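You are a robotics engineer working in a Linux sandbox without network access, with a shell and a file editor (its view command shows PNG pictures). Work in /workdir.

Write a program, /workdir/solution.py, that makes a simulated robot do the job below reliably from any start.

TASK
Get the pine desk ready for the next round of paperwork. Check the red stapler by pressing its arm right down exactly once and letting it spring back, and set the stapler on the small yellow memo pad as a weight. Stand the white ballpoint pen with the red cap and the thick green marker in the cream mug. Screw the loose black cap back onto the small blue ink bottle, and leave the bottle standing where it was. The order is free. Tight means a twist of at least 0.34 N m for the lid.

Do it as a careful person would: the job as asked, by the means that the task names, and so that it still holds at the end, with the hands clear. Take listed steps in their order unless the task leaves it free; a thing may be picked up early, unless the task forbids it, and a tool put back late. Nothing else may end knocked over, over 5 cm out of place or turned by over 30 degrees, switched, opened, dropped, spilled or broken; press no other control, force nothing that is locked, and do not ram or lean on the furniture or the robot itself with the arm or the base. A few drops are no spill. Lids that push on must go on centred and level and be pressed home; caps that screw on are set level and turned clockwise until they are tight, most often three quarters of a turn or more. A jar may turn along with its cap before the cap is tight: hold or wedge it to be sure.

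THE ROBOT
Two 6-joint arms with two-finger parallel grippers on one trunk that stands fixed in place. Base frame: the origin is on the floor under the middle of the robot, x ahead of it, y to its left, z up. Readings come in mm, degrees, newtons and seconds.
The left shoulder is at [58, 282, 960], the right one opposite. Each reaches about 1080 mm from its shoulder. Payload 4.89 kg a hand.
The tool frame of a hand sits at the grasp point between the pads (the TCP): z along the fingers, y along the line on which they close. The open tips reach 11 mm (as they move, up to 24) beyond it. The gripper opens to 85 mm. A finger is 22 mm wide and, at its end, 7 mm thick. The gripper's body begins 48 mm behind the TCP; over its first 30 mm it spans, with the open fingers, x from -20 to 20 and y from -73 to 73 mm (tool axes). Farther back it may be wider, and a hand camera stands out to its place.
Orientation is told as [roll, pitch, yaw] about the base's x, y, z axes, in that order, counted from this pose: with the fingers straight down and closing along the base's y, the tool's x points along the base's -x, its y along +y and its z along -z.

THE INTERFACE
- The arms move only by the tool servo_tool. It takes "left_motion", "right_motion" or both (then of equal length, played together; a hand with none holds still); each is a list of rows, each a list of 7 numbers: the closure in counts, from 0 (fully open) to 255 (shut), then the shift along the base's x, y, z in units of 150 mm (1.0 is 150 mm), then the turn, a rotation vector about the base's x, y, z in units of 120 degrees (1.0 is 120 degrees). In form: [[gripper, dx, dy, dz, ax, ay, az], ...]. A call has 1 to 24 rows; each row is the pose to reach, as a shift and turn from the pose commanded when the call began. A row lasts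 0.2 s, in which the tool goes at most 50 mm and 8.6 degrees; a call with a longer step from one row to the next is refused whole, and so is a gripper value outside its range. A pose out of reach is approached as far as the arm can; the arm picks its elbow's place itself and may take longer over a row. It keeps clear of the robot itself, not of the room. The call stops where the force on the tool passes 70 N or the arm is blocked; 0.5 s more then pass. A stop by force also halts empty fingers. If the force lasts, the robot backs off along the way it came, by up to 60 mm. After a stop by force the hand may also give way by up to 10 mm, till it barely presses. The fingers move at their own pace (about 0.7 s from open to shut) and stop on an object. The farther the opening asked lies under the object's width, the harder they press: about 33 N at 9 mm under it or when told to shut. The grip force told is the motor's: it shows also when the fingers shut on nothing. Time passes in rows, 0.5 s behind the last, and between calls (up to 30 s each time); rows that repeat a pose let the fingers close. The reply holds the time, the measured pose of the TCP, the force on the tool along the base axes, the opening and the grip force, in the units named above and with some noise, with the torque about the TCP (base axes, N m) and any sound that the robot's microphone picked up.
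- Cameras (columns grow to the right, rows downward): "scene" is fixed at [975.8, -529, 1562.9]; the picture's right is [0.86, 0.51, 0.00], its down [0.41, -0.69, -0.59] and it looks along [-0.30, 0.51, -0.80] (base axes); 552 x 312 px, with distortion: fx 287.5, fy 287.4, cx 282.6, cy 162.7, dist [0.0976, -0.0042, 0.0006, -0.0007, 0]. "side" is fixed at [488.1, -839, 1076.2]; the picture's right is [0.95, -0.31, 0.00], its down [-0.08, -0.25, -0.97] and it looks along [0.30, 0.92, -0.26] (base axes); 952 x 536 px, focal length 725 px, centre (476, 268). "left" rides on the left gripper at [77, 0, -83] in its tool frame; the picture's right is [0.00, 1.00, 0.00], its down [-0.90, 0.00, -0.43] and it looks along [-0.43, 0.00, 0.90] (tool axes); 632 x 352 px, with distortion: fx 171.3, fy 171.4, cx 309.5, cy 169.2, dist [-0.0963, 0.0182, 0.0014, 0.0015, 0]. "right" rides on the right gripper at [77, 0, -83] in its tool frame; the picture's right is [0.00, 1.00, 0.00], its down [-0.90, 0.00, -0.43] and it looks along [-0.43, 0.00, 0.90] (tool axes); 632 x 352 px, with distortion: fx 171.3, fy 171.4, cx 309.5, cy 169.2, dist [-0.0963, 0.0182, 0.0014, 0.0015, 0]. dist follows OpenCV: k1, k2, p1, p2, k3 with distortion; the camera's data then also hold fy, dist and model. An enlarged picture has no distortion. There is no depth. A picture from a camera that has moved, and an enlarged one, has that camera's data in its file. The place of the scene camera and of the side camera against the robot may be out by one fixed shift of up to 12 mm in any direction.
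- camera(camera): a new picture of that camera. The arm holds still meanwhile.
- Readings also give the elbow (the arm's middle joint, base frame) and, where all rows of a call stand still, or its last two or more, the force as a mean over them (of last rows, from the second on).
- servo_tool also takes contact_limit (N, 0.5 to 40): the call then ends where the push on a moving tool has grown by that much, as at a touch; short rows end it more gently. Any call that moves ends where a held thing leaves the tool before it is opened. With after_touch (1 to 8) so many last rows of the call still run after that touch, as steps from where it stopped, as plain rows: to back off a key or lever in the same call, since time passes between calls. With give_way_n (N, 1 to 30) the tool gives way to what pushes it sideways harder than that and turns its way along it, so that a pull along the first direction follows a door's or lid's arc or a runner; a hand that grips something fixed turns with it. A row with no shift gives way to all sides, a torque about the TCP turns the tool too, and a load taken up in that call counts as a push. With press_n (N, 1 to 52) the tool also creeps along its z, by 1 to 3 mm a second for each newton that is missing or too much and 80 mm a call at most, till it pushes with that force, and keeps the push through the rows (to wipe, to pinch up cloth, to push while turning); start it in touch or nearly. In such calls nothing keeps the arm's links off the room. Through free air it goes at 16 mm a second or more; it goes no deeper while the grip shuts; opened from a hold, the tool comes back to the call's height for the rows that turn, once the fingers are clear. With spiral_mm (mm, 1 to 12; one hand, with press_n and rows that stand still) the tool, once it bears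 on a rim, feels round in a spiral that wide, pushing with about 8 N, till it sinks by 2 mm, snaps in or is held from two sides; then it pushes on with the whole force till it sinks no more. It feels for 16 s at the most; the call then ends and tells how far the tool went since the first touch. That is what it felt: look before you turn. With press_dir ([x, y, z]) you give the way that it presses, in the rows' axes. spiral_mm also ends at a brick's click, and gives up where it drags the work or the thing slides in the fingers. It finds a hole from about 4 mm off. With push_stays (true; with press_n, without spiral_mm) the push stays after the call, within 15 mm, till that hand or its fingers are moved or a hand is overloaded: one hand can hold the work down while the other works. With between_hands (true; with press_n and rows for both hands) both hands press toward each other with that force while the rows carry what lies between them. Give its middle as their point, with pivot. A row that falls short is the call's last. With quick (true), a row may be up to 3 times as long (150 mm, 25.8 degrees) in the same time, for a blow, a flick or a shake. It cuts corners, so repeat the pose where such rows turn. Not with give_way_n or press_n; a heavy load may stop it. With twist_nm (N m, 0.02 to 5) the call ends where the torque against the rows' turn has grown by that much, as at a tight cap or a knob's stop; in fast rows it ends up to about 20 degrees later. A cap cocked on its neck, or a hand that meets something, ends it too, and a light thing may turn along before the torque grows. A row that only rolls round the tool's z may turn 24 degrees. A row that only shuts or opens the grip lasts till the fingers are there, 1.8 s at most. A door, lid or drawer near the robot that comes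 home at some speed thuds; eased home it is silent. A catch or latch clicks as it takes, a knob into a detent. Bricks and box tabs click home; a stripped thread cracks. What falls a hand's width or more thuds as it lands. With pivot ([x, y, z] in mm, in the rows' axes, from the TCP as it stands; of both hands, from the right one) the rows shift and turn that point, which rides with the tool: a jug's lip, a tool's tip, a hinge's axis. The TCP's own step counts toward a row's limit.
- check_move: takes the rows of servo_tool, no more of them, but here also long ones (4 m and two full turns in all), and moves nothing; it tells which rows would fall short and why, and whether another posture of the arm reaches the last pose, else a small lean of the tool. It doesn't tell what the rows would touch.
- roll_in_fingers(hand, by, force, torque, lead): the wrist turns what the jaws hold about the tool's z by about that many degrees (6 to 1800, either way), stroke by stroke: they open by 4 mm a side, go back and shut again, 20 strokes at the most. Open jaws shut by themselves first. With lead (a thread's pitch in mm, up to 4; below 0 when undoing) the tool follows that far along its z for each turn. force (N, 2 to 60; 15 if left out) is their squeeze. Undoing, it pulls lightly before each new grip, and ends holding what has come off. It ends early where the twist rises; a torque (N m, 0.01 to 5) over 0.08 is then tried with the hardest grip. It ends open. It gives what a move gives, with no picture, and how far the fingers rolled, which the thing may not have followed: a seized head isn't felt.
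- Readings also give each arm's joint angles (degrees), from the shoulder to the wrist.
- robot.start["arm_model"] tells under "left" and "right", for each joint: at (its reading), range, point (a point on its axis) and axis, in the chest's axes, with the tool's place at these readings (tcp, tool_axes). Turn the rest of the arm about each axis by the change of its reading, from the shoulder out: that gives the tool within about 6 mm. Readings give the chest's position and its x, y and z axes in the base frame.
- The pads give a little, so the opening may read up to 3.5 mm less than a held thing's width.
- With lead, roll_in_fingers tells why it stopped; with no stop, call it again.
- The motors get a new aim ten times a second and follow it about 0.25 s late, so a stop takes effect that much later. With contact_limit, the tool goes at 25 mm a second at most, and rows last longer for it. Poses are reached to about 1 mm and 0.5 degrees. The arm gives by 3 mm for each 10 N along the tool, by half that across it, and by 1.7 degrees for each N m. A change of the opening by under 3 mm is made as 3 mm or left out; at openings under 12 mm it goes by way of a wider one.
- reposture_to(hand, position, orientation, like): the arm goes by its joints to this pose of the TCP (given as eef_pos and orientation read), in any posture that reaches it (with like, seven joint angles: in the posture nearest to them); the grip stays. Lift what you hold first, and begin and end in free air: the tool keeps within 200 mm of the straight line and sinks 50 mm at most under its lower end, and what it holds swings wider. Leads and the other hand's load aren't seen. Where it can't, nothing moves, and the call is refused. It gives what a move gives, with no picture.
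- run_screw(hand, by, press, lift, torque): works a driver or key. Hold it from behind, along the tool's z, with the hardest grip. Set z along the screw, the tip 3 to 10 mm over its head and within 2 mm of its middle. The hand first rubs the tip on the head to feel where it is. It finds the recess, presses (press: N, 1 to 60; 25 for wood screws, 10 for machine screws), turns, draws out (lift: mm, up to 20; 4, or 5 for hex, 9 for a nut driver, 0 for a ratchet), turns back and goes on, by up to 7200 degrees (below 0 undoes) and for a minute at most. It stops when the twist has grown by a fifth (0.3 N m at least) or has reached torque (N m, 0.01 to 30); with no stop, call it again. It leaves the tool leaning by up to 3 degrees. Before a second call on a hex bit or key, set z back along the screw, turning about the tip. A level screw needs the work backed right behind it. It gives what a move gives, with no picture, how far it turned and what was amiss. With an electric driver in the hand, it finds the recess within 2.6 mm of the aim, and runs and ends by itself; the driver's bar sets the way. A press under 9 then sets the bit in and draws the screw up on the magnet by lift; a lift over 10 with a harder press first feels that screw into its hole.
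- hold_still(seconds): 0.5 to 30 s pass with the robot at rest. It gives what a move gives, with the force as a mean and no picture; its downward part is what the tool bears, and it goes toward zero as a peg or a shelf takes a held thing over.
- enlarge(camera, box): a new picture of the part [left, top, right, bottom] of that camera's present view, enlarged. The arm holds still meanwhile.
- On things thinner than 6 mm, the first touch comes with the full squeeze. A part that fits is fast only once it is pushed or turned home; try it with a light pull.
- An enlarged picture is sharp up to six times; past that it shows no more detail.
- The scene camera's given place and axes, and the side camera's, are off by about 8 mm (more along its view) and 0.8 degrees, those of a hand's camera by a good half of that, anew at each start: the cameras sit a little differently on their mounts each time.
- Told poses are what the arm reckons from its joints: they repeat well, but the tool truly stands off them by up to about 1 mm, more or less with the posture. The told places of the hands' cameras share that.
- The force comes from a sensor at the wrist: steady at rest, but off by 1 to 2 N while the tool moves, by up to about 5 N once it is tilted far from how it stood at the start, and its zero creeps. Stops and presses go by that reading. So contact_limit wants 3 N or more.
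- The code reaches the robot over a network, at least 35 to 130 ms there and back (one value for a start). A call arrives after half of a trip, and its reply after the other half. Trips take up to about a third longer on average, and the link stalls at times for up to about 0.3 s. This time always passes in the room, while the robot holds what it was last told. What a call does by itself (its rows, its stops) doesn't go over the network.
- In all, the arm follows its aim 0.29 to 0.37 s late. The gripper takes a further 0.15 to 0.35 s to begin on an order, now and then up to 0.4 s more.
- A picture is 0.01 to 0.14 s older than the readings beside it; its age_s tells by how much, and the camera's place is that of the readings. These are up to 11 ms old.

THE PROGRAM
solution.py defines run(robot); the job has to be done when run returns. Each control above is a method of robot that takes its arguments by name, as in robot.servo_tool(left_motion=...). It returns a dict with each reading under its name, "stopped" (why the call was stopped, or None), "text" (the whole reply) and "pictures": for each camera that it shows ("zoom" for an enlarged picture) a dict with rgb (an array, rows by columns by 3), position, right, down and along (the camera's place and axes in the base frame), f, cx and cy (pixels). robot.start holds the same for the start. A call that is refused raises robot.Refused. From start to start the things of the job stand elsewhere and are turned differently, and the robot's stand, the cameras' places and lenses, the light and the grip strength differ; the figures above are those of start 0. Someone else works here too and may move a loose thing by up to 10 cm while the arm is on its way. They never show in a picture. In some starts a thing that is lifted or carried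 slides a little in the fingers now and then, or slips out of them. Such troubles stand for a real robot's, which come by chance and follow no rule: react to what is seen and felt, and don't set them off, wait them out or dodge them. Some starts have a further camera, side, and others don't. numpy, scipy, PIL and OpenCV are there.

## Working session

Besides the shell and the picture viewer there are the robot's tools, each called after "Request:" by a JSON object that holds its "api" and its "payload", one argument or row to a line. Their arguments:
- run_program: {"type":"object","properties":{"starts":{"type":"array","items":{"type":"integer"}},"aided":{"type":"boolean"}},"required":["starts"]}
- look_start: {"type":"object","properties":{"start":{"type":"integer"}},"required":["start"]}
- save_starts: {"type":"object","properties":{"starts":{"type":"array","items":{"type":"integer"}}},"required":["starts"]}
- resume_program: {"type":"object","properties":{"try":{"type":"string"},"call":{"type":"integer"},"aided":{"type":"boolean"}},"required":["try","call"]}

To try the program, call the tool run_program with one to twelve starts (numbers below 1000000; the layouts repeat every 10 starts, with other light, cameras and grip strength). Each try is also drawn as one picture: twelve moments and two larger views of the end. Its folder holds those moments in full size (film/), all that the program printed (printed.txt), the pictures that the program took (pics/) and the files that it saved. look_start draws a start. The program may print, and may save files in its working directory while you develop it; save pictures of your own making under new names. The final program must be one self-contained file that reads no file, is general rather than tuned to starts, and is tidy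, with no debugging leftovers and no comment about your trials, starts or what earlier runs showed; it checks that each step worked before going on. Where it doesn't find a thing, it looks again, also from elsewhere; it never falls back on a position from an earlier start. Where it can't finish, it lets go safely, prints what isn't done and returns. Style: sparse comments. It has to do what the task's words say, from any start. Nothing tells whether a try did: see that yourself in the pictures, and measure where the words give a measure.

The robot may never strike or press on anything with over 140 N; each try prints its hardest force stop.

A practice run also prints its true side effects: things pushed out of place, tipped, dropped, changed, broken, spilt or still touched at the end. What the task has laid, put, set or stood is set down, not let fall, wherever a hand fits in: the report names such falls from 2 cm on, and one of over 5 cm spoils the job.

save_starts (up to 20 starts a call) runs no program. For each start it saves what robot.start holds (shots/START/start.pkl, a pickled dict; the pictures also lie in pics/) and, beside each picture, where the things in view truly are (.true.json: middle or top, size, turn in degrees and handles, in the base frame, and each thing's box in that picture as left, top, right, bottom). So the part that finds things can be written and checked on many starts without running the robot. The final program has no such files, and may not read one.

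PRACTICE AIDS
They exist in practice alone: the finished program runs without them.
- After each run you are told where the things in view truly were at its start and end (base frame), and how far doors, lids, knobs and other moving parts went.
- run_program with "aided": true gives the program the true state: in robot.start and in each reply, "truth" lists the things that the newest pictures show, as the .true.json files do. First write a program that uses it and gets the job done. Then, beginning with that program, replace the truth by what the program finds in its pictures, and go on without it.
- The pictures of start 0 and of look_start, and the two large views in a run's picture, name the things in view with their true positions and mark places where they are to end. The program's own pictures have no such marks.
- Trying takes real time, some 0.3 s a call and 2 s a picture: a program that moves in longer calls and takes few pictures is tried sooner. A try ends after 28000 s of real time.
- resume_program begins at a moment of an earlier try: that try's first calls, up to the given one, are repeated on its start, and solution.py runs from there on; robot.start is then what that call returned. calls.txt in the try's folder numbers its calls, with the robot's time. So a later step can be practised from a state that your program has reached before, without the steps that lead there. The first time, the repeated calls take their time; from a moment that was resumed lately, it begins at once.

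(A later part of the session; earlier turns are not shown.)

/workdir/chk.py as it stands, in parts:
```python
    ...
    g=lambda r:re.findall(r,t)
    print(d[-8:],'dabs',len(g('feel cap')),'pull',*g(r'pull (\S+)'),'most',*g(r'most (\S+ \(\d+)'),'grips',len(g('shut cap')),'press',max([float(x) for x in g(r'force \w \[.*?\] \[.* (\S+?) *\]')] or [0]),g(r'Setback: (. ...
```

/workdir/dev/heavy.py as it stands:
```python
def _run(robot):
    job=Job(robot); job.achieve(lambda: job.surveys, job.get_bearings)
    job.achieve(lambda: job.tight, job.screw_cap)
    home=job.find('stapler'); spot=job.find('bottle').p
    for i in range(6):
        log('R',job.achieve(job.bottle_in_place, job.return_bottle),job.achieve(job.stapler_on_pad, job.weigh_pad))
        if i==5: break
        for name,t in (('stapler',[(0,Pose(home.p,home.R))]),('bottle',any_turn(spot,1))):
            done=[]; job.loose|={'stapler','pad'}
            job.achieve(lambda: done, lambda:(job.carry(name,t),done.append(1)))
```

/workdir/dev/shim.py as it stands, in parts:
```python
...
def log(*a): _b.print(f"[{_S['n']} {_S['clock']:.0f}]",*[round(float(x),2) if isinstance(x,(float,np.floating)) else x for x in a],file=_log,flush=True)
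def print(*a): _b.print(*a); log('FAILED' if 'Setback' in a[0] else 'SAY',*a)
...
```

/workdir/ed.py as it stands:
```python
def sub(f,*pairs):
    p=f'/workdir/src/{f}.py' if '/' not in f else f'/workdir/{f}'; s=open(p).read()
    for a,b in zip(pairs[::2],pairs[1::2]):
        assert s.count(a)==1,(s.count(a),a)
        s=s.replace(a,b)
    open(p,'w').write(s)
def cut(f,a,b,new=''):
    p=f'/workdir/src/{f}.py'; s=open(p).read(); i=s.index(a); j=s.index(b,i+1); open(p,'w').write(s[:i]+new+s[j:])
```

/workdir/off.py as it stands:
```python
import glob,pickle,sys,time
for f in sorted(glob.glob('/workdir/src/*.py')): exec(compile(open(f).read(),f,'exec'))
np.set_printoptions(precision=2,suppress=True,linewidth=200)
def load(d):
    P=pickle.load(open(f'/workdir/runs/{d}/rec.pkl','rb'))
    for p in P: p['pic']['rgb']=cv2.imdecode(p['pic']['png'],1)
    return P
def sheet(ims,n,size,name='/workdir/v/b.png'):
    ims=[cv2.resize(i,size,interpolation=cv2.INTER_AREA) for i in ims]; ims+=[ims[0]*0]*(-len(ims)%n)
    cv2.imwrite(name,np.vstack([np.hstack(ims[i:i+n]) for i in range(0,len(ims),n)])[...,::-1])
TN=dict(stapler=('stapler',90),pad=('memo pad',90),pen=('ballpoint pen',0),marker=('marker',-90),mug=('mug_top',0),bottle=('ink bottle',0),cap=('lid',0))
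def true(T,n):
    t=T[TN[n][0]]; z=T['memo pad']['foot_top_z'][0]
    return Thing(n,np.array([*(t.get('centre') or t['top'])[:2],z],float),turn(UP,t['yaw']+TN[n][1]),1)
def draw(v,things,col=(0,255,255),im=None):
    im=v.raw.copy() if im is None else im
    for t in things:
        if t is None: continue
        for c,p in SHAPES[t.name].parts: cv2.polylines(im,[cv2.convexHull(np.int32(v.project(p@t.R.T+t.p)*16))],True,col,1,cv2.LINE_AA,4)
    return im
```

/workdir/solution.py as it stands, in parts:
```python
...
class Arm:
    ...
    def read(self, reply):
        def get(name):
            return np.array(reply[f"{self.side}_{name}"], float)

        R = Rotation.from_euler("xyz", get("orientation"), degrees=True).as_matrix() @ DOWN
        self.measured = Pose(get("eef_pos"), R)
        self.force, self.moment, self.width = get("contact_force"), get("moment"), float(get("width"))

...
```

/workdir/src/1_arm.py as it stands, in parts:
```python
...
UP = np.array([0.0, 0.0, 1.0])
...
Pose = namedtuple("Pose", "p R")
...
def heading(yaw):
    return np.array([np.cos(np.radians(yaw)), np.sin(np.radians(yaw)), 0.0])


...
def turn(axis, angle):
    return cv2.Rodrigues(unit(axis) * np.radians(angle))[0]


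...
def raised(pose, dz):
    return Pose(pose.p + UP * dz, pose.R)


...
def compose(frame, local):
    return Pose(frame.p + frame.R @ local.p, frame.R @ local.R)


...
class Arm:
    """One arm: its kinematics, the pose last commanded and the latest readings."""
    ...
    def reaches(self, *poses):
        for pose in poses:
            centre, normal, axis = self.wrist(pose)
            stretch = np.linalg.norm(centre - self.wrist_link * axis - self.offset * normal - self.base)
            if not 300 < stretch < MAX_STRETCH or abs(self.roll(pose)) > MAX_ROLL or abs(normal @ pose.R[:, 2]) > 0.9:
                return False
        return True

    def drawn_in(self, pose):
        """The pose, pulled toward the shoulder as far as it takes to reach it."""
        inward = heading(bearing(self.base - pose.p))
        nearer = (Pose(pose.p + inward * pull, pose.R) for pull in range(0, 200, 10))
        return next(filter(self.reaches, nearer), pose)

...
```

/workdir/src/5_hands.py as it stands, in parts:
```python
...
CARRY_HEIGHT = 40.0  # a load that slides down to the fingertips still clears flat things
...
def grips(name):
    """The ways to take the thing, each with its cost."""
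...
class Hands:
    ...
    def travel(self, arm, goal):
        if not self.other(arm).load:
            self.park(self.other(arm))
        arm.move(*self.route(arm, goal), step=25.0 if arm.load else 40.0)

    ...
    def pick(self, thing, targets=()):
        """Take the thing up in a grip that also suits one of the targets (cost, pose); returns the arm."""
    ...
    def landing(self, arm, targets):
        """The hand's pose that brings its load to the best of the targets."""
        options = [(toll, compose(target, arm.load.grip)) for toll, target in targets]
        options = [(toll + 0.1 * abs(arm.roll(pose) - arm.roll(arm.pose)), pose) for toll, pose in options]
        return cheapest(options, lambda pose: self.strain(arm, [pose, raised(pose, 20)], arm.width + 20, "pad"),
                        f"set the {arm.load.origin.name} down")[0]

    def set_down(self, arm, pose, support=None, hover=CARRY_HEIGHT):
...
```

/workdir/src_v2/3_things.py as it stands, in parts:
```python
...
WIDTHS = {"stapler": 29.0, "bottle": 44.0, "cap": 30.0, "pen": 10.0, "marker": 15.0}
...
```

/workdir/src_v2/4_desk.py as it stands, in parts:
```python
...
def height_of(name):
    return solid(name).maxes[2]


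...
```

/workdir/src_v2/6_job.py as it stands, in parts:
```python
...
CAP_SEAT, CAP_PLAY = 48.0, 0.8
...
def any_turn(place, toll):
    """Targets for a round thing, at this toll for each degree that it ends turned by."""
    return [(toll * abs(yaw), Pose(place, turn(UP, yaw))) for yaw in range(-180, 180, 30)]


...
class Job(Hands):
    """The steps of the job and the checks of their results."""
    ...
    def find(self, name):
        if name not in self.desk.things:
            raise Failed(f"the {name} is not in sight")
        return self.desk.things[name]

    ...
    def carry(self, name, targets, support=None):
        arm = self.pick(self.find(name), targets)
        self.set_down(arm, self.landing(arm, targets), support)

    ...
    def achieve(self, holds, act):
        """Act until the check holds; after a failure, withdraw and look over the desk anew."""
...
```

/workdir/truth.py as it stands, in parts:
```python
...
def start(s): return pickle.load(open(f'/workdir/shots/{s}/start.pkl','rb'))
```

```bash
cd /workdir; ./ev 032 'EVENT slide|FAILED|EVENT moved (memo|stapler|ink)' 170 90 | sed 's/the held thing left the tool.*/LEFT/; s/Setback: //; s/stopped in row/r/'
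```

```text
== 032_start17
[42 89] EVENT moved ink bottle [748, 379, 774] [14. 2. 13.] yaw 0 tilt 0 last seen 41
[44 91] EVENT moved ink bottle [762, 381, 787] [-15. -2. 0.] yaw 0 tilt 0 last seen 43
[55 110] EVENT slide ink bottle [ 9.8 1.8 39. ] tilt 5 z [746, 805] w 30 down [-0. 0. 1.]
[55 110] FAILED the left arm was stopped: r 6 (left hand): LEFT
[245 429] EVENT slide stapler [-0.4 -0.1 5.7] tilt 1 z [780, 817] w 27.9 down [-0.1 -0. 1. ]
[298 525] EVENT slide stapler [ 0.3 -1.1 3.2] tilt 1 z [782, 819] w 27.9 down [-0.2 -0. 1. ]
[351 619] EVENT slide stapler [ 25.4 -29.1 39.1] tilt 6 z [747, 795] w 0 down [-0.1 -0. 1. ]
[351 619] FAILED the left arm was stopped: r 8 (left hand): LEFT
[396 703] EVENT slide ink bottle [ 0.6 -0. 2. ] tilt 0 z [785, 838] w 42.4 down [-0. -0. 1.]
== 032_start23
[42 90] EVENT moved ink bottle [836, 264, 773] [10. 9. 13.] yaw 0 tilt 0 last seen 41
[44 92] EVENT moved ink bottle [846, 273, 786] [-11. -9. 1.] yaw 0 tilt 0 last seen 43
[212 365] EVENT slide stapler [ 2.7 -0.3 4. ] tilt 0 z [782, 816] w 28 down [0.4 0. 0.9]
[235 402] EVENT slide ink bottle [ 0.7 -2.4 39. ] tilt 6 z [746, 804] w 30.5 down [0. 0. 1.]
[235 402] FAILED the left arm was stopped: r 5 (left hand): LEFT
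[285 482] EVENT slide stapler [33.1 0.7 22.8] tilt 0 z [747, 781] w 0 down [0.7 0. 0.7]
[285 482] FAILED the right arm was stopped: r 5 (right hand): LEFT
[335 567] EVENT slide stapler [ 8.6 1. 19.8] tilt 0 z [773, 807] w 28 down [0.4 0. 0.9]
[386 656] FAILED found no way to take the stapler
[414 704] FAILED found no way to take the stapler
[442 752] FAILED found no way to take the stapler
[527 906] FAILED found no way to take the stapler
[585 1010] EVENT slide ink bottle [ 1.6 0.4 23.8] tilt 2 z [761, 816] w 42.8 down [-0. -0. 1.]
== 032_start39
[48 98] EVENT moved ink bottle [887, 413, 773] [10. 10. 13.] yaw 0 tilt 0 last seen 47
[50 100] EVENT moved ink bottle [897, 423, 786] [-10. -9. 0.] yaw 0 tilt 0 last seen 49
[145 259] EVENT moved stapler [877, 24, 763] [72. -2. 0.] yaw 0 tilt 0 last seen 144
[146 259] FAILED the stapler is no longer under the hand
[195 347] EVENT slide stapler [-0. 1.1 9.2] tilt 22 z [770, 852] w 27.9 down [ 0.1 -0.2 1. ]
[250 444] EVENT slide stapler [33.8 33.8 38.4] tilt 0 z [746, 780] w 0 down [ 0.1 -0. 1. ]
[250 444] FAILED the left arm was stopped: r 9 (left hand): LEFT
[283 499] EVENT slide stapler [0.1 0.3 3. ] tilt 0 z [782, 817] w 27.9 down [ 0.1 -0. 1. ]
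[294 519] EVENT slide ink bottle [-28.1 16.2 40.3] tilt 0 z [746, 799] w 0 down [0. 0. 1.]
[294 519] FAILED the left arm was stopped: r 7 (left hand): LEFT
[327 574] EVENT slide ink bottle [0.7 0.8 5.1] tilt 1 z [781, 834] w 42.5 down [0. 0. 1.]
[392 681] EVENT slide ink bottle [ 0.7 0.1 40.2] tilt 0 z [746, 799] w 31.9 down [ 0. -0. 1.]
[392 681] FAILED the left arm was stopped: r 5 (left hand): LEFT
[466 809] EVENT slide ink bottle [-0.9 1.7 39. ] tilt 3 z [746, 801] w 31.9 down [0. 0. 1.]
[466 809] FAILED the left arm was stopped: r 5 (left hand): LEFT
[498 865] EVENT slide ink bottle [ 1.6 1.1 40.2] tilt 0 z [746, 800] w 32.9 down [ 0. -0. 1.]
[498 865] FAILED the left arm was stopped: r 5 (left hand): LEFT
[573 988] EVENT slide stapler [ 0.2 -0.3 2.1] tilt 0 z [783, 818] w 27.9 down [0.1 0. 1. ]
== 032_start32
[42 87] EVENT moved ink bottle [899, 385, 770] [11. 10. 13.] yaw 0 tilt 0 last seen 41
[44 88] EVENT moved ink bottle [910, 395, 783] [-11. -9. 0.] yaw 0 tilt 0 last seen 43
[171 297] EVENT slide ink bottle [0.2 0.1 2.7] tilt 0 z [780, 834] w 42.4 down [-0. -0. 1.]
[185 319] EVENT slide ink bottle [ 0.5 -0.2 5.9] tilt 0 z [777, 830] w 42.4 down [-0. 0. 1.]
[253 434] EVENT slide stapler [1.8 0.1 4. ] tilt 1 z [786, 822] w 28.1 down [0.4 0. 0.9]
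[266 454] EVENT slide stapler [16.5 0.1 36.6] tilt 0 z [751, 785] w 0 down [ 0.4 -0. 0.9]
[266 454] FAILED the left arm was stopped: r 5 (left hand): LEFT
[309 531] EVENT slide ink bottle [-58.2 -6.4 44.7] tilt 91 z [741, 788] w 31.9 down [-0. -0. 1.]
[309 531] FAILED the left arm was stopped: r 5 (left hand): LEFT
[310 532] EVENT slide ink bottle [-13.9 14. -0.1] tilt 91 z [734, 796] w 0 down [-0. -0. 1.]
[340 583] FAILED the fingers did not close on the bottle
[365 621] FAILED found no way to take the bottle
[394 674] FAILED the left hand met something on its way down
[425 732] FAILED the fingers did not close on the bottle
[454 783] EVENT moved ink bottle [961, 401, 765] [-9. -9. 0.] yaw 34 tilt 91 last seen 453
[455 783] FAILED the bottle is no longer under the hand
[520 894] EVENT slide stapler [2.6 0. 3.4] tilt 1 z [743, 780] w 28.1 down [0.6 0. 0.8]
[528 910] FAILED the fingers did not close on the bottle
[590 1010] FAILED the pad is no longer under the hand
[594 1022] EVENT slide stapler [-2.3 -0. -4. ] tilt 0 z [743, 777] w 28.1 down [ 0.4 -0. 0.9]
```

```bash
cd /workdir && awk -F'[[ ]' '$2>=278 && $2<=470' runs/032_start23/log.txt | grep -E 'stapler|FAILED|R ' | sed -E "s/'//g; s/\.0\b//g; s/ +/ /g" | cut -c1-210 | head -50
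```

```text
[280 473] inspect r [865 -78 861] y-7 t48 stapler [ 0.7 -0.3 0.1] 0 s0.77 cpu0.2
[283 478] stays stapler 0.62 2.83
[284 480] shut stapler r [887 -79 789] y-7 t48 28.8 [-0.6 0.1 0.7] (0.1, 34.2)
[285 482] EVENT slide stapler [33.1 0.7 22.8] tilt 0 z [747, 781] w 0 down [0.7 0. 0.7]
[285 482] FAILED Setback: the right arm was stopped: stopped in row 5 (right hand): the held thing left the tool; the commanded pose is now the measured one
[310 518] stock [marker [ 0.2 -1.4 0.1] -0 s0.93, mug [-1.2 -1.1 0.1] 0 s0.97, pen [0.5 2. 0.1] 0 s0.91, pad [ 0.6 -2.4 0.1] 180 s0.87, bottle [0.6 1. 0.1] -0 s0.96, stapler [ 1.4 -1.1 0.1] 0 s0.95] cpu4.6
[315 532] inspect r [861 -79 861] y-7 t48 stapler [ 0.8 -1.3 0.1] -2 s0.78 cpu0.2
[318 537] stays stapler 0.61 2
[319 539] shut stapler r [881 -79 789] y-9 t48 28.3 [-1.7 0.5 1.9] (0.1, 34.8)
[323 547] feel stapler True [ 0.4 -0.1 6.3] [-1.2 -1.6 -1.2] {centre: [928, 86, 772], yaw: -67, tilt: 0, foot_top_z: [755, 789]}
[328 557] stays stapler 0.88 0
[328 557] R True True
[330 558] inspect l [926 86 901] y23 t24 stapler [-0.5 0.3 8.1] -0 s0.92 cpu0.2
[333 564] stays stapler 0.76 0
[334 566] shut stapler l [925 85 799] y23 t24 28 [-1.1 -1.1 0.3] (34.9, 0.1)
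[335 567] EVENT slide stapler [ 8.6 1. 19.8] tilt 0 z [773, 807] w 28 down [0.4 0. 0.9]
[337 572] feel stapler True [ 0.4 0.1 27.3] [-1.2 -0.6 -1.2] {centre: [890, -79, 764], yaw: -98, tilt: 0, foot_top_z: [747, 781]}
[370 623] inspect r [865 -78 861] y-7 t48 stapler [ 0.4 -0.6 0.1] -2 s0.78 cpu0.2
[373 628] stays stapler 0.62 2
[374 630] shut stapler r [887 -79 789] y-10 t48 28.3 [ 0.2 0.3 -0.4] (0, 35)
[378 639] feel stapler True [-0.3 0.4 6.1] [-2.1 -3.1 2.7] {centre: [928, 86, 772], yaw: -7, tilt: 0, foot_top_z: [755, 789]}
[383 648] stays stapler 0.92 2
[383 648] R True True
[386 656] inspect r [908 63 869] y83 t48 stapler [-0.3 1.9 8.1] 2 s0.77 cpu0.3
[386 656] FAILED Setback: found no way to take the stapler
[411 692] stock [marker [0.1 0.5 0.1] 0 s0.95, mug [-1.5 -2.6 0.1] 1 s0.98, pen [0. 0.3 0.1] 0 s0.90, pad [ 0.9 -1.6 0.1] -180 s1.00, bottle [ 0.2 -1.5 0.1] -0 s0.95, stapler [-0.9 -0.5 8.1] -0 s0.95] cpu4.7
[414 704] inspect r [927 61 869] y83 t48 stapler [-0.8 2. 8.1] 1 s0.75 cpu0.2
[414 704] FAILED Setback: found no way to take the stapler
[439 741] stock [marker [-0.6 1. 0.1] 1 s0.96, mug [-1.4 -1.9 0.1] 2 s0.98, pen [-0.1 0.8 0.1] 0 s0.90, pad [ 1.6 -3.8 0.1] -1 s1.00, bottle [ 0.2 -0.9 0.1] -0 s0.96, stapler [-0.9 -2.2 8.1] -0 s0.95] cpu4.8
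[442 752] inspect r [927 60 869] y83 t48 stapler [-0.6 2.1 8.1] 0 s0.75 cpu0.3
[442 752] FAILED Setback: found no way to take the stapler
[467 789] stock [marker [-0.3 -0.2 0.1] 0 s0.95, mug [-0.8 -0.7 0.1] -1 s0.98, pen [-0.4 1.8 0.1] -0 s0.92, pad [ 1.2 -2.1 0.1] -179 s1.00, bottle [0.4 0.8 0.1] -0 s0.96, stapler [-0.6 0.3 8.1] -0 s0.95] cpu5.1
[470 801] inspect r [927 62 869] y83 t48 stapler [-0.7 1.6 8.1] -0 s0.75 cpu0.2
```

```bash
cd /workdir && python3 - <<'E'
from ed import sub
sub('5_hands','''CARRY_HEIGHT = 40.0  # a load that slides down to the fingertips still clears flat things
''','''
# Should they slide in the fingers, the stapler still clears the pad, and the bottle comes to stand between them.
CARRY_HEIGHTS = {"stapler": 40, "bottle": 15, "cap": 25, "pen": 25, "marker": 25}
''',
'''        hover, opening = height_of(name) + 16, WIDTHS[name] + 22
        lift = min(hover, CARRY_HEIGHT)
''','''        hover, opening, lift = height_of(name) + 16, WIDTHS[name] + 22, CARRY_HEIGHTS[name]
''',
'support=None, hover=CARRY_HEIGHT','support=None, hover=None',
'arm.drawn_in(raised(pose, hover)))\n        if support','arm.drawn_in(raised(pose, hover or CARRY_HEIGHTS[name])))\n        if support',
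'''[(toll * lift + 0.3 * abs(detour), lift, detour)''','''[(toll * (lift + 30 * (lift > 0)) + 0.3 * abs(detour), lift, detour)''')
E
cat > t14.py <<'E'
from off import *
import json,types
rng=np.random.default_rng(0)
for s in range(10):
    st=pickle.load(open(f'shots/{s}/start.pkl','rb')); rob=types.SimpleNamespace(start=st)
    arms=[Arm(rob,'left'),Arm(rob,'right')]
    d=sorted(glob.glob(f'runs/021_start2{s}'))[0]; T=pickle.load(open(d+'/rec.pkl','rb'))[9]['truth']
    S,P=true(T,'stapler'),true(T,'pad'); out=[]
    for who in ('stapler','pad'):
      bad=0
      for i in range(100):
        sh=heading(rng.uniform(0,360))*rng.uniform(50,100)
        s_=S._replace(p=S.p+sh*(who=='stapler')); p_=P._replace(p=P.p+sh*(who=='pad'))
        tg=[compose(p_,Pose(8*UP,turn(UP,y))) for y in range(0,360,30)]
        ok=any(a.reaches(compose(s_,g),raised(compose(s_,g),72)) and any(a.reaches(raised(compose(t,g),40)) for t in tg) for a in arms for _,g in grips('stapler'))
        bad+=not ok
      out.append(bad)
    print(s,S.p,P.p,out)
E
python3 t14.py
```

```text
0 [849. -35. 749.] [874. 134. 749.] [0, 0]
1 [ 862. -113.  742.] [902.  53. 742.] [0, 0]
2 [911. -22. 748.] [941. 146. 748.] [0, 0]
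3 [888. -79. 747.] [928.  87. 747.] [0, 0]
4 [893. -35. 743.] [917. 135. 743.] [0, 0]
5 [854. 123. 742.] [859. 294. 742.] [0, 0]
6 [913. -30. 740.] [946. 138. 740.] [0, 0]
7 [854. -38. 748.] [881. 131. 748.] [0, 0]
8 [893.  22. 742.] [910. 192. 742.] [0, 0]
9 [877.  24. 747.] [906. 193. 747.] [0, 0]
```

```bash
cd /workdir && cat > dev/heavy.py <<'E'
def _run(robot):
    job=Job(robot); job.achieve(lambda: job.surveys, job.get_bearings)
    for i in range(14):
        done=[]
        def act():
            b=job.find('bottle'); arm=job.pick(job.find('cap'),any_turn(b.p+CAP_SEAT*UP,0))
            job.travel(arm,raised(job.landing(arm,any_turn(b.p+(CAP_SEAT+20)*UP,0)),0)); log('WAVED',arm.width)
            job.set_down(arm,compose(arm.load.origin,arm.load.grip)); done.append(1)
        if not job.achieve(lambda: done, act): return
    job.achieve(lambda: job.tight, job.screw_cap)
    spot=job.find('bottle').p
    for i in range(7):
        log('R',job.achieve(job.bottle_in_place, job.return_bottle))
        if i==6: break
        done=[]
        job.achieve(lambda: done, lambda:(job.carry('bottle',any_turn(spot,1)),done.append(1)))
E
./mk dev/heavy.py
```

```text
(no output)
```

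Request:
{"api": "run_program", "payload": {
  "starts": [39,17,32],
  "aided": true
}}

```text
start 39: the program ran to its end; ended at 781 s after 465 calls; force stops 0; side effects: none; picture: runs/033_start39/film.png
truly, at the start (base frame, mm): stapler arm middle [871.0, 24.0, 783.0], turned to -0.0 degrees (shut 0.0, open 7.0); stapler middle [877.0, 24.0, 763.0], turned -93.0 degrees; memo pad middle [906.0, 193.0, 750.0], turned -93.0 degrees; ballpoint pen middle [762.0, -79.0, 751.0], turned 87.0 degrees; mug top [808.0, -173.0, 753.0], turned -93.0 degrees; marker middle [743.0, -536.0, 753.0], turned 71.0 degrees; ink bottle middle [887.0, 413.0, 773.0], turned -44.0 degrees; lid middle [774.0, 159.0, 752.0], turned -93.0 degrees; mug middle [807.0, -191.0, 794.0], turned -93.0 degrees
truly, at the end (base frame, mm): stapler arm middle [871.0, 24.0, 783.0], turned to -0.0 degrees (shut 0.0, open 7.0); stapler middle [877.0, 24.0, 763.0], turned -93.0 degrees; memo pad middle [906.0, 193.0, 750.0], turned -93.0 degrees; ballpoint pen middle [762.0, -79.0, 751.0], turned 87.0 degrees; mug top [808.0, -173.0, 753.0], turned -93.0 degrees; marker middle [743.0, -536.0, 753.0], turned 71.0 degrees; ink bottle middle [886.0, 413.0, 773.0], turned -34.0 degrees; lid middle [886.0, 413.0, 797.0], turned 68.0 degrees; green phone stand back rest middle [1015.0, 275.0, 796.0], turned to 27.0 degrees (shut 10.0, open 84.0); green phone stand middle [1015.0, 275.0, 753.0], turned -93.0 degrees; blank sheet middle [1091.0, 451.0, 747.0], its own corners [[979.0, 308.0, 747.0], [1188.0, 297.0, 747.0], [1203.0, 594.0, 746.0], [993.0, 605.0, 746.0]], 100% lying open; blank sheet middle [1093.0, 455.0, 747.0], its own corners [[977.0, 315.0, 747.0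], [1187.0, 299.0, 747.0], [1209.0, 595.0, 747.0], [1000.0, 611.0, 747.0]], 100% lying open; letter middle [972.0, 627.0, 800.0], turned -3.0 degrees; letter middle [973.0, 637.0, 807.0], turned -3.0 degrees; letter middle [973.0, 647.0, 815.0], turned -3.0 degrees; magnifier middle [1083.0, 536.0, 755.0], turned -81.0 degrees
truly, parts that move: stapler arm turns from 0 (shut) to 7 (open) degrees: -0 at the start, -0 to -0 on the way, -0 at the end; memo holder jaw turns from 0 (shut) to 25 (open) degrees: -0 at the start, -0 to -0 on the way, -0 at the end; blue phone stand back rest turns from 10 (shut) to 84 (open) degrees: 27 at the start, 27 to 27 on the way, 27 at the end; pine desk right first drawer slides from 0 (shut) to 400 (open) mm: 0 at the start, 0 to 0 on the way, 0 at the end; mouse left button slides from 0 (shut) to 2 (open) mm: -0 at the start, -0 to -0 on the way, -0 at the end; mouse right button slides from 0 (shut) to 2 (open) mm: -0 at the start, -0 to -0 on the way, -0 at the end; keyboard number pad three key slides from 0 (shut) to 3 (open) mm: -0 at the start, -0 to -0 on the way, -0 at the end; keyboard number pad zero key slides from 0 (shut) to 3 (open) mm: -0 at the start, -0 to -0 on the way, -0 at the end

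start 17: the program ran to its end; ended at 794 s after 461 calls; force stops 0; side effects: none; picture: runs/033_start17/film.png
truly, at the start (base frame, mm): stapler arm middle [848.0, -38.0, 784.0], turned to -0.0 degrees (shut 0.0, open 7.0); stapler middle [854.0, -38.0, 764.0], turned -92.0 degrees; memo pad middle [881.0, 131.0, 751.0], turned -92.0 degrees; ballpoint pen middle [740.0, -143.0, 752.0], turned 88.0 degrees; mug top [786.0, -236.0, 754.0], turned -92.0 degrees; marker middle [750.0, -602.0, 754.0], turned -40.0 degrees; ink bottle middle [749.0, 379.0, 774.0], turned 104.0 degrees; mug middle [785.0, -254.0, 795.0], turned -92.0 degrees; lid middle [749.0, 96.0, 753.0], turned -92.0 degrees; blue phone stand back rest middle [977.0, -328.0, 797.0], turned to 27.0 degrees (shut 10.0, open 84.0); blue phone stand middle [977.0, -328.0, 754.0], turned -107.0 degrees
truly, at the end (base frame, mm): stapler arm middle [848.0, -38.0, 784.0], turned to -0.0 degrees (shut 0.0, open 7.0); stapler middle [854.0, -38.0, 764.0], turned -92.0 degrees; memo pad middle [881.0, 131.0, 751.0], turned -92.0 degrees; ballpoint pen middle [740.0, -143.0, 752.0], turned 88.0 degrees; mug top [786.0, -236.0, 754.0], turned -92.0 degrees; marker middle [750.0, -602.0, 754.0], turned -40.0 degrees; ink bottle middle [749.0, 378.0, 774.0], turned 45.0 degrees; lid middle [749.0, 378.0, 798.0], turned -1.0 degrees; letter middle [943.0, 566.0, 801.0], turned -2.0 degrees; green phone stand back rest middle [989.0, 214.0, 797.0], turned to 27.0 degrees (shut 10.0, open 84.0); letter middle [944.0, 576.0, 808.0], turned -2.0 degrees; letter middle [944.0, 586.0, 816.0], turned -2.0 degrees; tape dispenser middle [801.0, 598.0, 779.0], turned 178.0 degrees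; notebook middle [945.0, 602.0, 823.0], turned -92.0 degrees; green phone stand middle [989.0, 214.0, 754.0], turned -92.0 degrees; notebook middle [945.0, 613.0, 828.0], turned -92.0 degrees
truly, parts that move: stapler arm turns from 0 (shut) to 7 (open) degrees: -0 at the start, -0 to -0 on the way, -0 at the end; blue phone stand back rest turns from 10 (shut) to 84 (open) degrees: 27 at the start, 27 to 27 on the way, 27 at the end; mouse left button slides from 0 (shut) to 2 (open) mm: -0 at the start, -0 to -0 on the way, -0 at the end; mouse right button slides from 0 (shut) to 2 (open) mm: -0 at the start, -0 to -0 on the way, -0 at the end; memo holder jaw turns from 0 (shut) to 25 (open) degrees: -0 at the start, -0 to -0 on the way, -0 at the end; keyboard number pad zero key slides from 0 (shut) to 3 (open) mm: -0 at the start, -0 to -0 on the way, -0 at the end; keyboard number pad three key slides from 0 (shut) to 3 (open) mm: -0 at the start, -0 to -0 on the way, -0 at the end; keyboard number pad two key slides from 0 (shut) to 3 (open) mm: -0 at the start, -0 to -0 on the way, -0 at the end

start 32: the program ran to its end; ended at 760 s after 461 calls; force stops 0; side effects: none; picture: runs/033_start32/film.png
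truly, at the start (base frame, mm): stapler arm middle [905.0, -22.0, 780.0], turned to -0.0 degrees (shut 0.0, open 7.0); stapler middle [911.0, -22.0, 760.0], turned -93.0 degrees; memo pad middle [941.0, 146.0, 747.0], turned -93.0 degrees; ballpoint pen middle [795.0, -125.0, 748.0], turned 87.0 degrees; mug top [840.0, -219.0, 750.0], turned -93.0 degrees; marker middle [817.0, -610.0, 750.0], turned 70.0 degrees; ink bottle middle [898.0, 385.0, 770.0], turned -133.0 degrees; mug middle [839.0, -236.0, 791.0], turned -93.0 degrees; lid middle [809.0, 114.0, 749.0], turned -93.0 degrees
truly, at the end (base frame, mm): stapler arm middle [905.0, -22.0, 780.0], turned to -0.0 degrees (shut 0.0, open 7.0); stapler middle [911.0, -22.0, 760.0], turned -93.0 degrees; memo pad middle [941.0, 146.0, 747.0], turned -93.0 degrees; ballpoint pen middle [795.0, -125.0, 748.0], turned 87.0 degrees; mug top [840.0, -219.0, 750.0], turned -93.0 degrees; marker middle [817.0, -610.0, 750.0], turned 70.0 degrees; ink bottle middle [898.0, 385.0, 770.0], turned -135.0 degrees; lid middle [898.0, 385.0, 794.0], turned 57.0 degrees; green phone stand back rest middle [1051.0, 227.0, 793.0], turned to 27.0 degrees (shut 10.0, open 84.0); letter middle [1012.0, 579.0, 797.0], turned -3.0 degrees; letter middle [1013.0, 589.0, 804.0], turned -3.0 degrees; green phone stand middle [1051.0, 227.0, 750.0], turned -93.0 degrees; letter middle [1013.0, 599.0, 812.0], turned -3.0 degrees; blank sheet middle [1129.0, 402.0, 743.0], its own corners [[1015.0, 260.0, 743.0], [1225.0, 248.0, 743.0], [1242.0, 544.0, 743.0], [1033.0, 557.0, 743.0]], 100% lying open; blank sheet middle [1131.0, 406.0, 744.0], its own corners [[1014.0, 267.0, 744.0], [1223.0, 249.0, 744.0], [1248.0, 545.0, 744.0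], [1039.0, 563.0, 744.0]], 100% lying open; notebook middle [1014.0, 616.0, 819.0], turned -93.0 degrees
truly, parts that move: stapler arm turns from 0 (shut) to 7 (open) degrees: -0 at the start, -0 to -0 on the way, -0 at the end; blue phone stand back rest turns from 10 (shut) to 84 (open) degrees: 27 at the start, 27 to 27 on the way, 27 at the end; mouse left button slides from 0 (shut) to 2 (open) mm: -0 at the start, -0 to -0 on the way, -0 at the end; mouse right button slides from 0 (shut) to 2 (open) mm: -0 at the start, -0 to -0 on the way, -0 at the end; keyboard number pad zero key slides from 0 (shut) to 3 (open) mm: -0 at the start, -0 to -0 on the way, -0 at the end; keyboard number pad three key slides from 0 (shut) to 3 (open) mm: -0 at the start, -0 to -0 on the way, -0 at the end; keyboard number pad two key slides from 0 (shut) to 3 (open) mm: -0 at the start, -0 to -0 on the way, -0 at the end; keyboard right key slides from 0 (shut) to 3 (open) mm: -0 at the start, -0 to -0 on the way, -0 at the end
```

```bash
cd /workdir && ./ev 033 'EVENT slide|FAILED|route' 150 70 | grep -v '^.*route' | head -50; ./ev 033 route 200 12
```

```text
== 033_start32
[81 154] EVENT slide lid [-0.2 -0.7 -1.7] tilt 1 z [813, 825] w 29.2 down [-0. -0. 1.]
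[119 227] EVENT slide lid [ 0.5 -0. -2. ] tilt 0 z [744, 755] w 29.2 down [-0. 0. 1.]
[129 242] EVENT slide lid [-0.3 -0.2 -7.5] tilt 0 z [819, 830] w 29.2 down [-0. 0. 1.]
[153 287] EVENT slide lid [-0.2 0.2 -3.1] tilt 1 z [814, 826] w 29.2 down [0. 0. 1.]
[166 313] EVENT slide lid [-0.3 0.1 -3. ] tilt 1 z [772, 783] w 29.2 down [-0. -0. 1.]
[353 608] EVENT slide ink bottle [0.1 0.4 2.7] tilt 0 z [743, 796] w 42.4 down [-0. 0. 1.]
[455 753] EVENT slide ink bottle [-1. -0. 15.7] tilt 0 z [743, 796] w 42 down [-0. -0. 1.]
== 033_start39
[93 183] EVENT slide lid [-0.5 0.2 -2.4] tilt 1 z [816, 828] w 29.1 down [-0. -0. 1.]
[117 228] EVENT slide lid [ 0.8 -0.2 -4.1] tilt 1 z [818, 830] w 29.1 down [0. 0. 1.]
[129 251] EVENT slide lid [ 0.8 0.3 -4.1] tilt 1 z [818, 830] w 29.1 down [ 0. -0. 1.]
[130 256] EVENT slide lid [-0.2 0.2 -2.2] tilt 2 z [777, 789] w 29.1 down [ 0. -0. 1.]
[141 275] EVENT slide lid [ 0.7 -0.4 -5.5] tilt 1 z [819, 830] w 29.1 down [0. 0. 1.]
[178 347] EVENT slide lid [-0.1 0.1 -3.7] tilt 0 z [774, 786] w 29.1 down [ 0. -0. 1.]
== 033_start32
[32 63] route l [809 113 793] y0 t-0 [[809 113 853] y0 t-0, [898 384 853] y30 t0, [898 384 836] y30 t0] cpu0.3
[33 67] route l [898 384 836] y30 t0 [[898 384 853] y30 t0, [809 113 853] y-0 t0, [809 113 793] y-0 t0] cpu0.1
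[44 85] route l [809 112 793] y0 t-0 [[809 112 853] y0 t-0, [898 384 853] y30 t-0, [898 384 836] y30 t-0] cpu0.2
[45 89] route l [898 384 836] y30 t-0 [[898 384 852] y30 t-0, [809 112 852] y0 t-0, [809 112 792] y0 t-0] cpu0.1
[56 107] route l [809 112 793] y0 t-0 [[809 112 853] y0 t-0, [898 384 853] y30 t-0, [898 384 836] y30 t-0] cpu0.2
[57 111] route l [898 384 836] y30 t-0 [[898 384 853] y30 t-0, [809 112 853] y0 t-0, [809 112 793] y0 t-0] cpu0.1
[68 128] route l [810 112 793] y0 t-0 [[810 112 853] y0 t-0, [898 384 853] y30 t-0, [898 384 835] y30 t-0] cpu0.3
[69 133] route l [898 384 835] y30 t-0 [[898 384 852] y30 t-0, [809 112 852] y-0 t-0, [809 112 792] y-0 t-0] cpu0.1
[80 150] route l [810 112 793] y0 t-0 [[810 112 853] y0 t-0, [898 384 853] y30 t-0, [898 384 835] y30 t-0] cpu0.2
[81 154] route l [898 384 835] y30 t-0 [[898 384 852] y30 t-0, [809 112 852] y-0 t-0, [809 112 792] y-0 t-0] cpu0.1
[92 172] route l [810 112 793] y0 t-0 [[810 112 853] y0 t-0, [898 384 853] y30 t0, [898 384 836] y30 t0] cpu0.3
```

```bash
cd /workdir && python3 - <<'E'
from ed import sub
sub('6_job','raised(trial, -10)','raised(trial, -14)')
E
rm -rf src_v3; cp -r src src_v3; cat src/*.py > solution.py; python3 -m pyflakes solution.py 2>&1 | head; awk 'length>125{print FILENAME": "FNR": "length}' solution.py; python3 - <<'E'
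import ast,re,collections
s=open('/workdir/solution.py').read(); t=ast.parse(s)
names=[n.name for n in ast.walk(t) if isinstance(n,(ast.FunctionDef,ast.ClassDef))]+[x.id for n in t.body if isinstance(n,ast.Assign) for x in ast.walk(n) if isinstance(x,ast.Name) and isinstance(x.ctx,ast.Store)]+[n.attr for n in ast.walk(t) if isinstance(n,ast.Attribute) and isinstance(n.ctx,ast.Store)]
print([n for n in set(names) if len(re.findall(r'\b'+n+r'\b',s))<2], len(s.splitlines()))
E
```

```text
python3.13: No module named pyflakes
solution.py: 826: 126
solution.py: 851: 126
solution.py: 1091: 127
['run'] 1279
```

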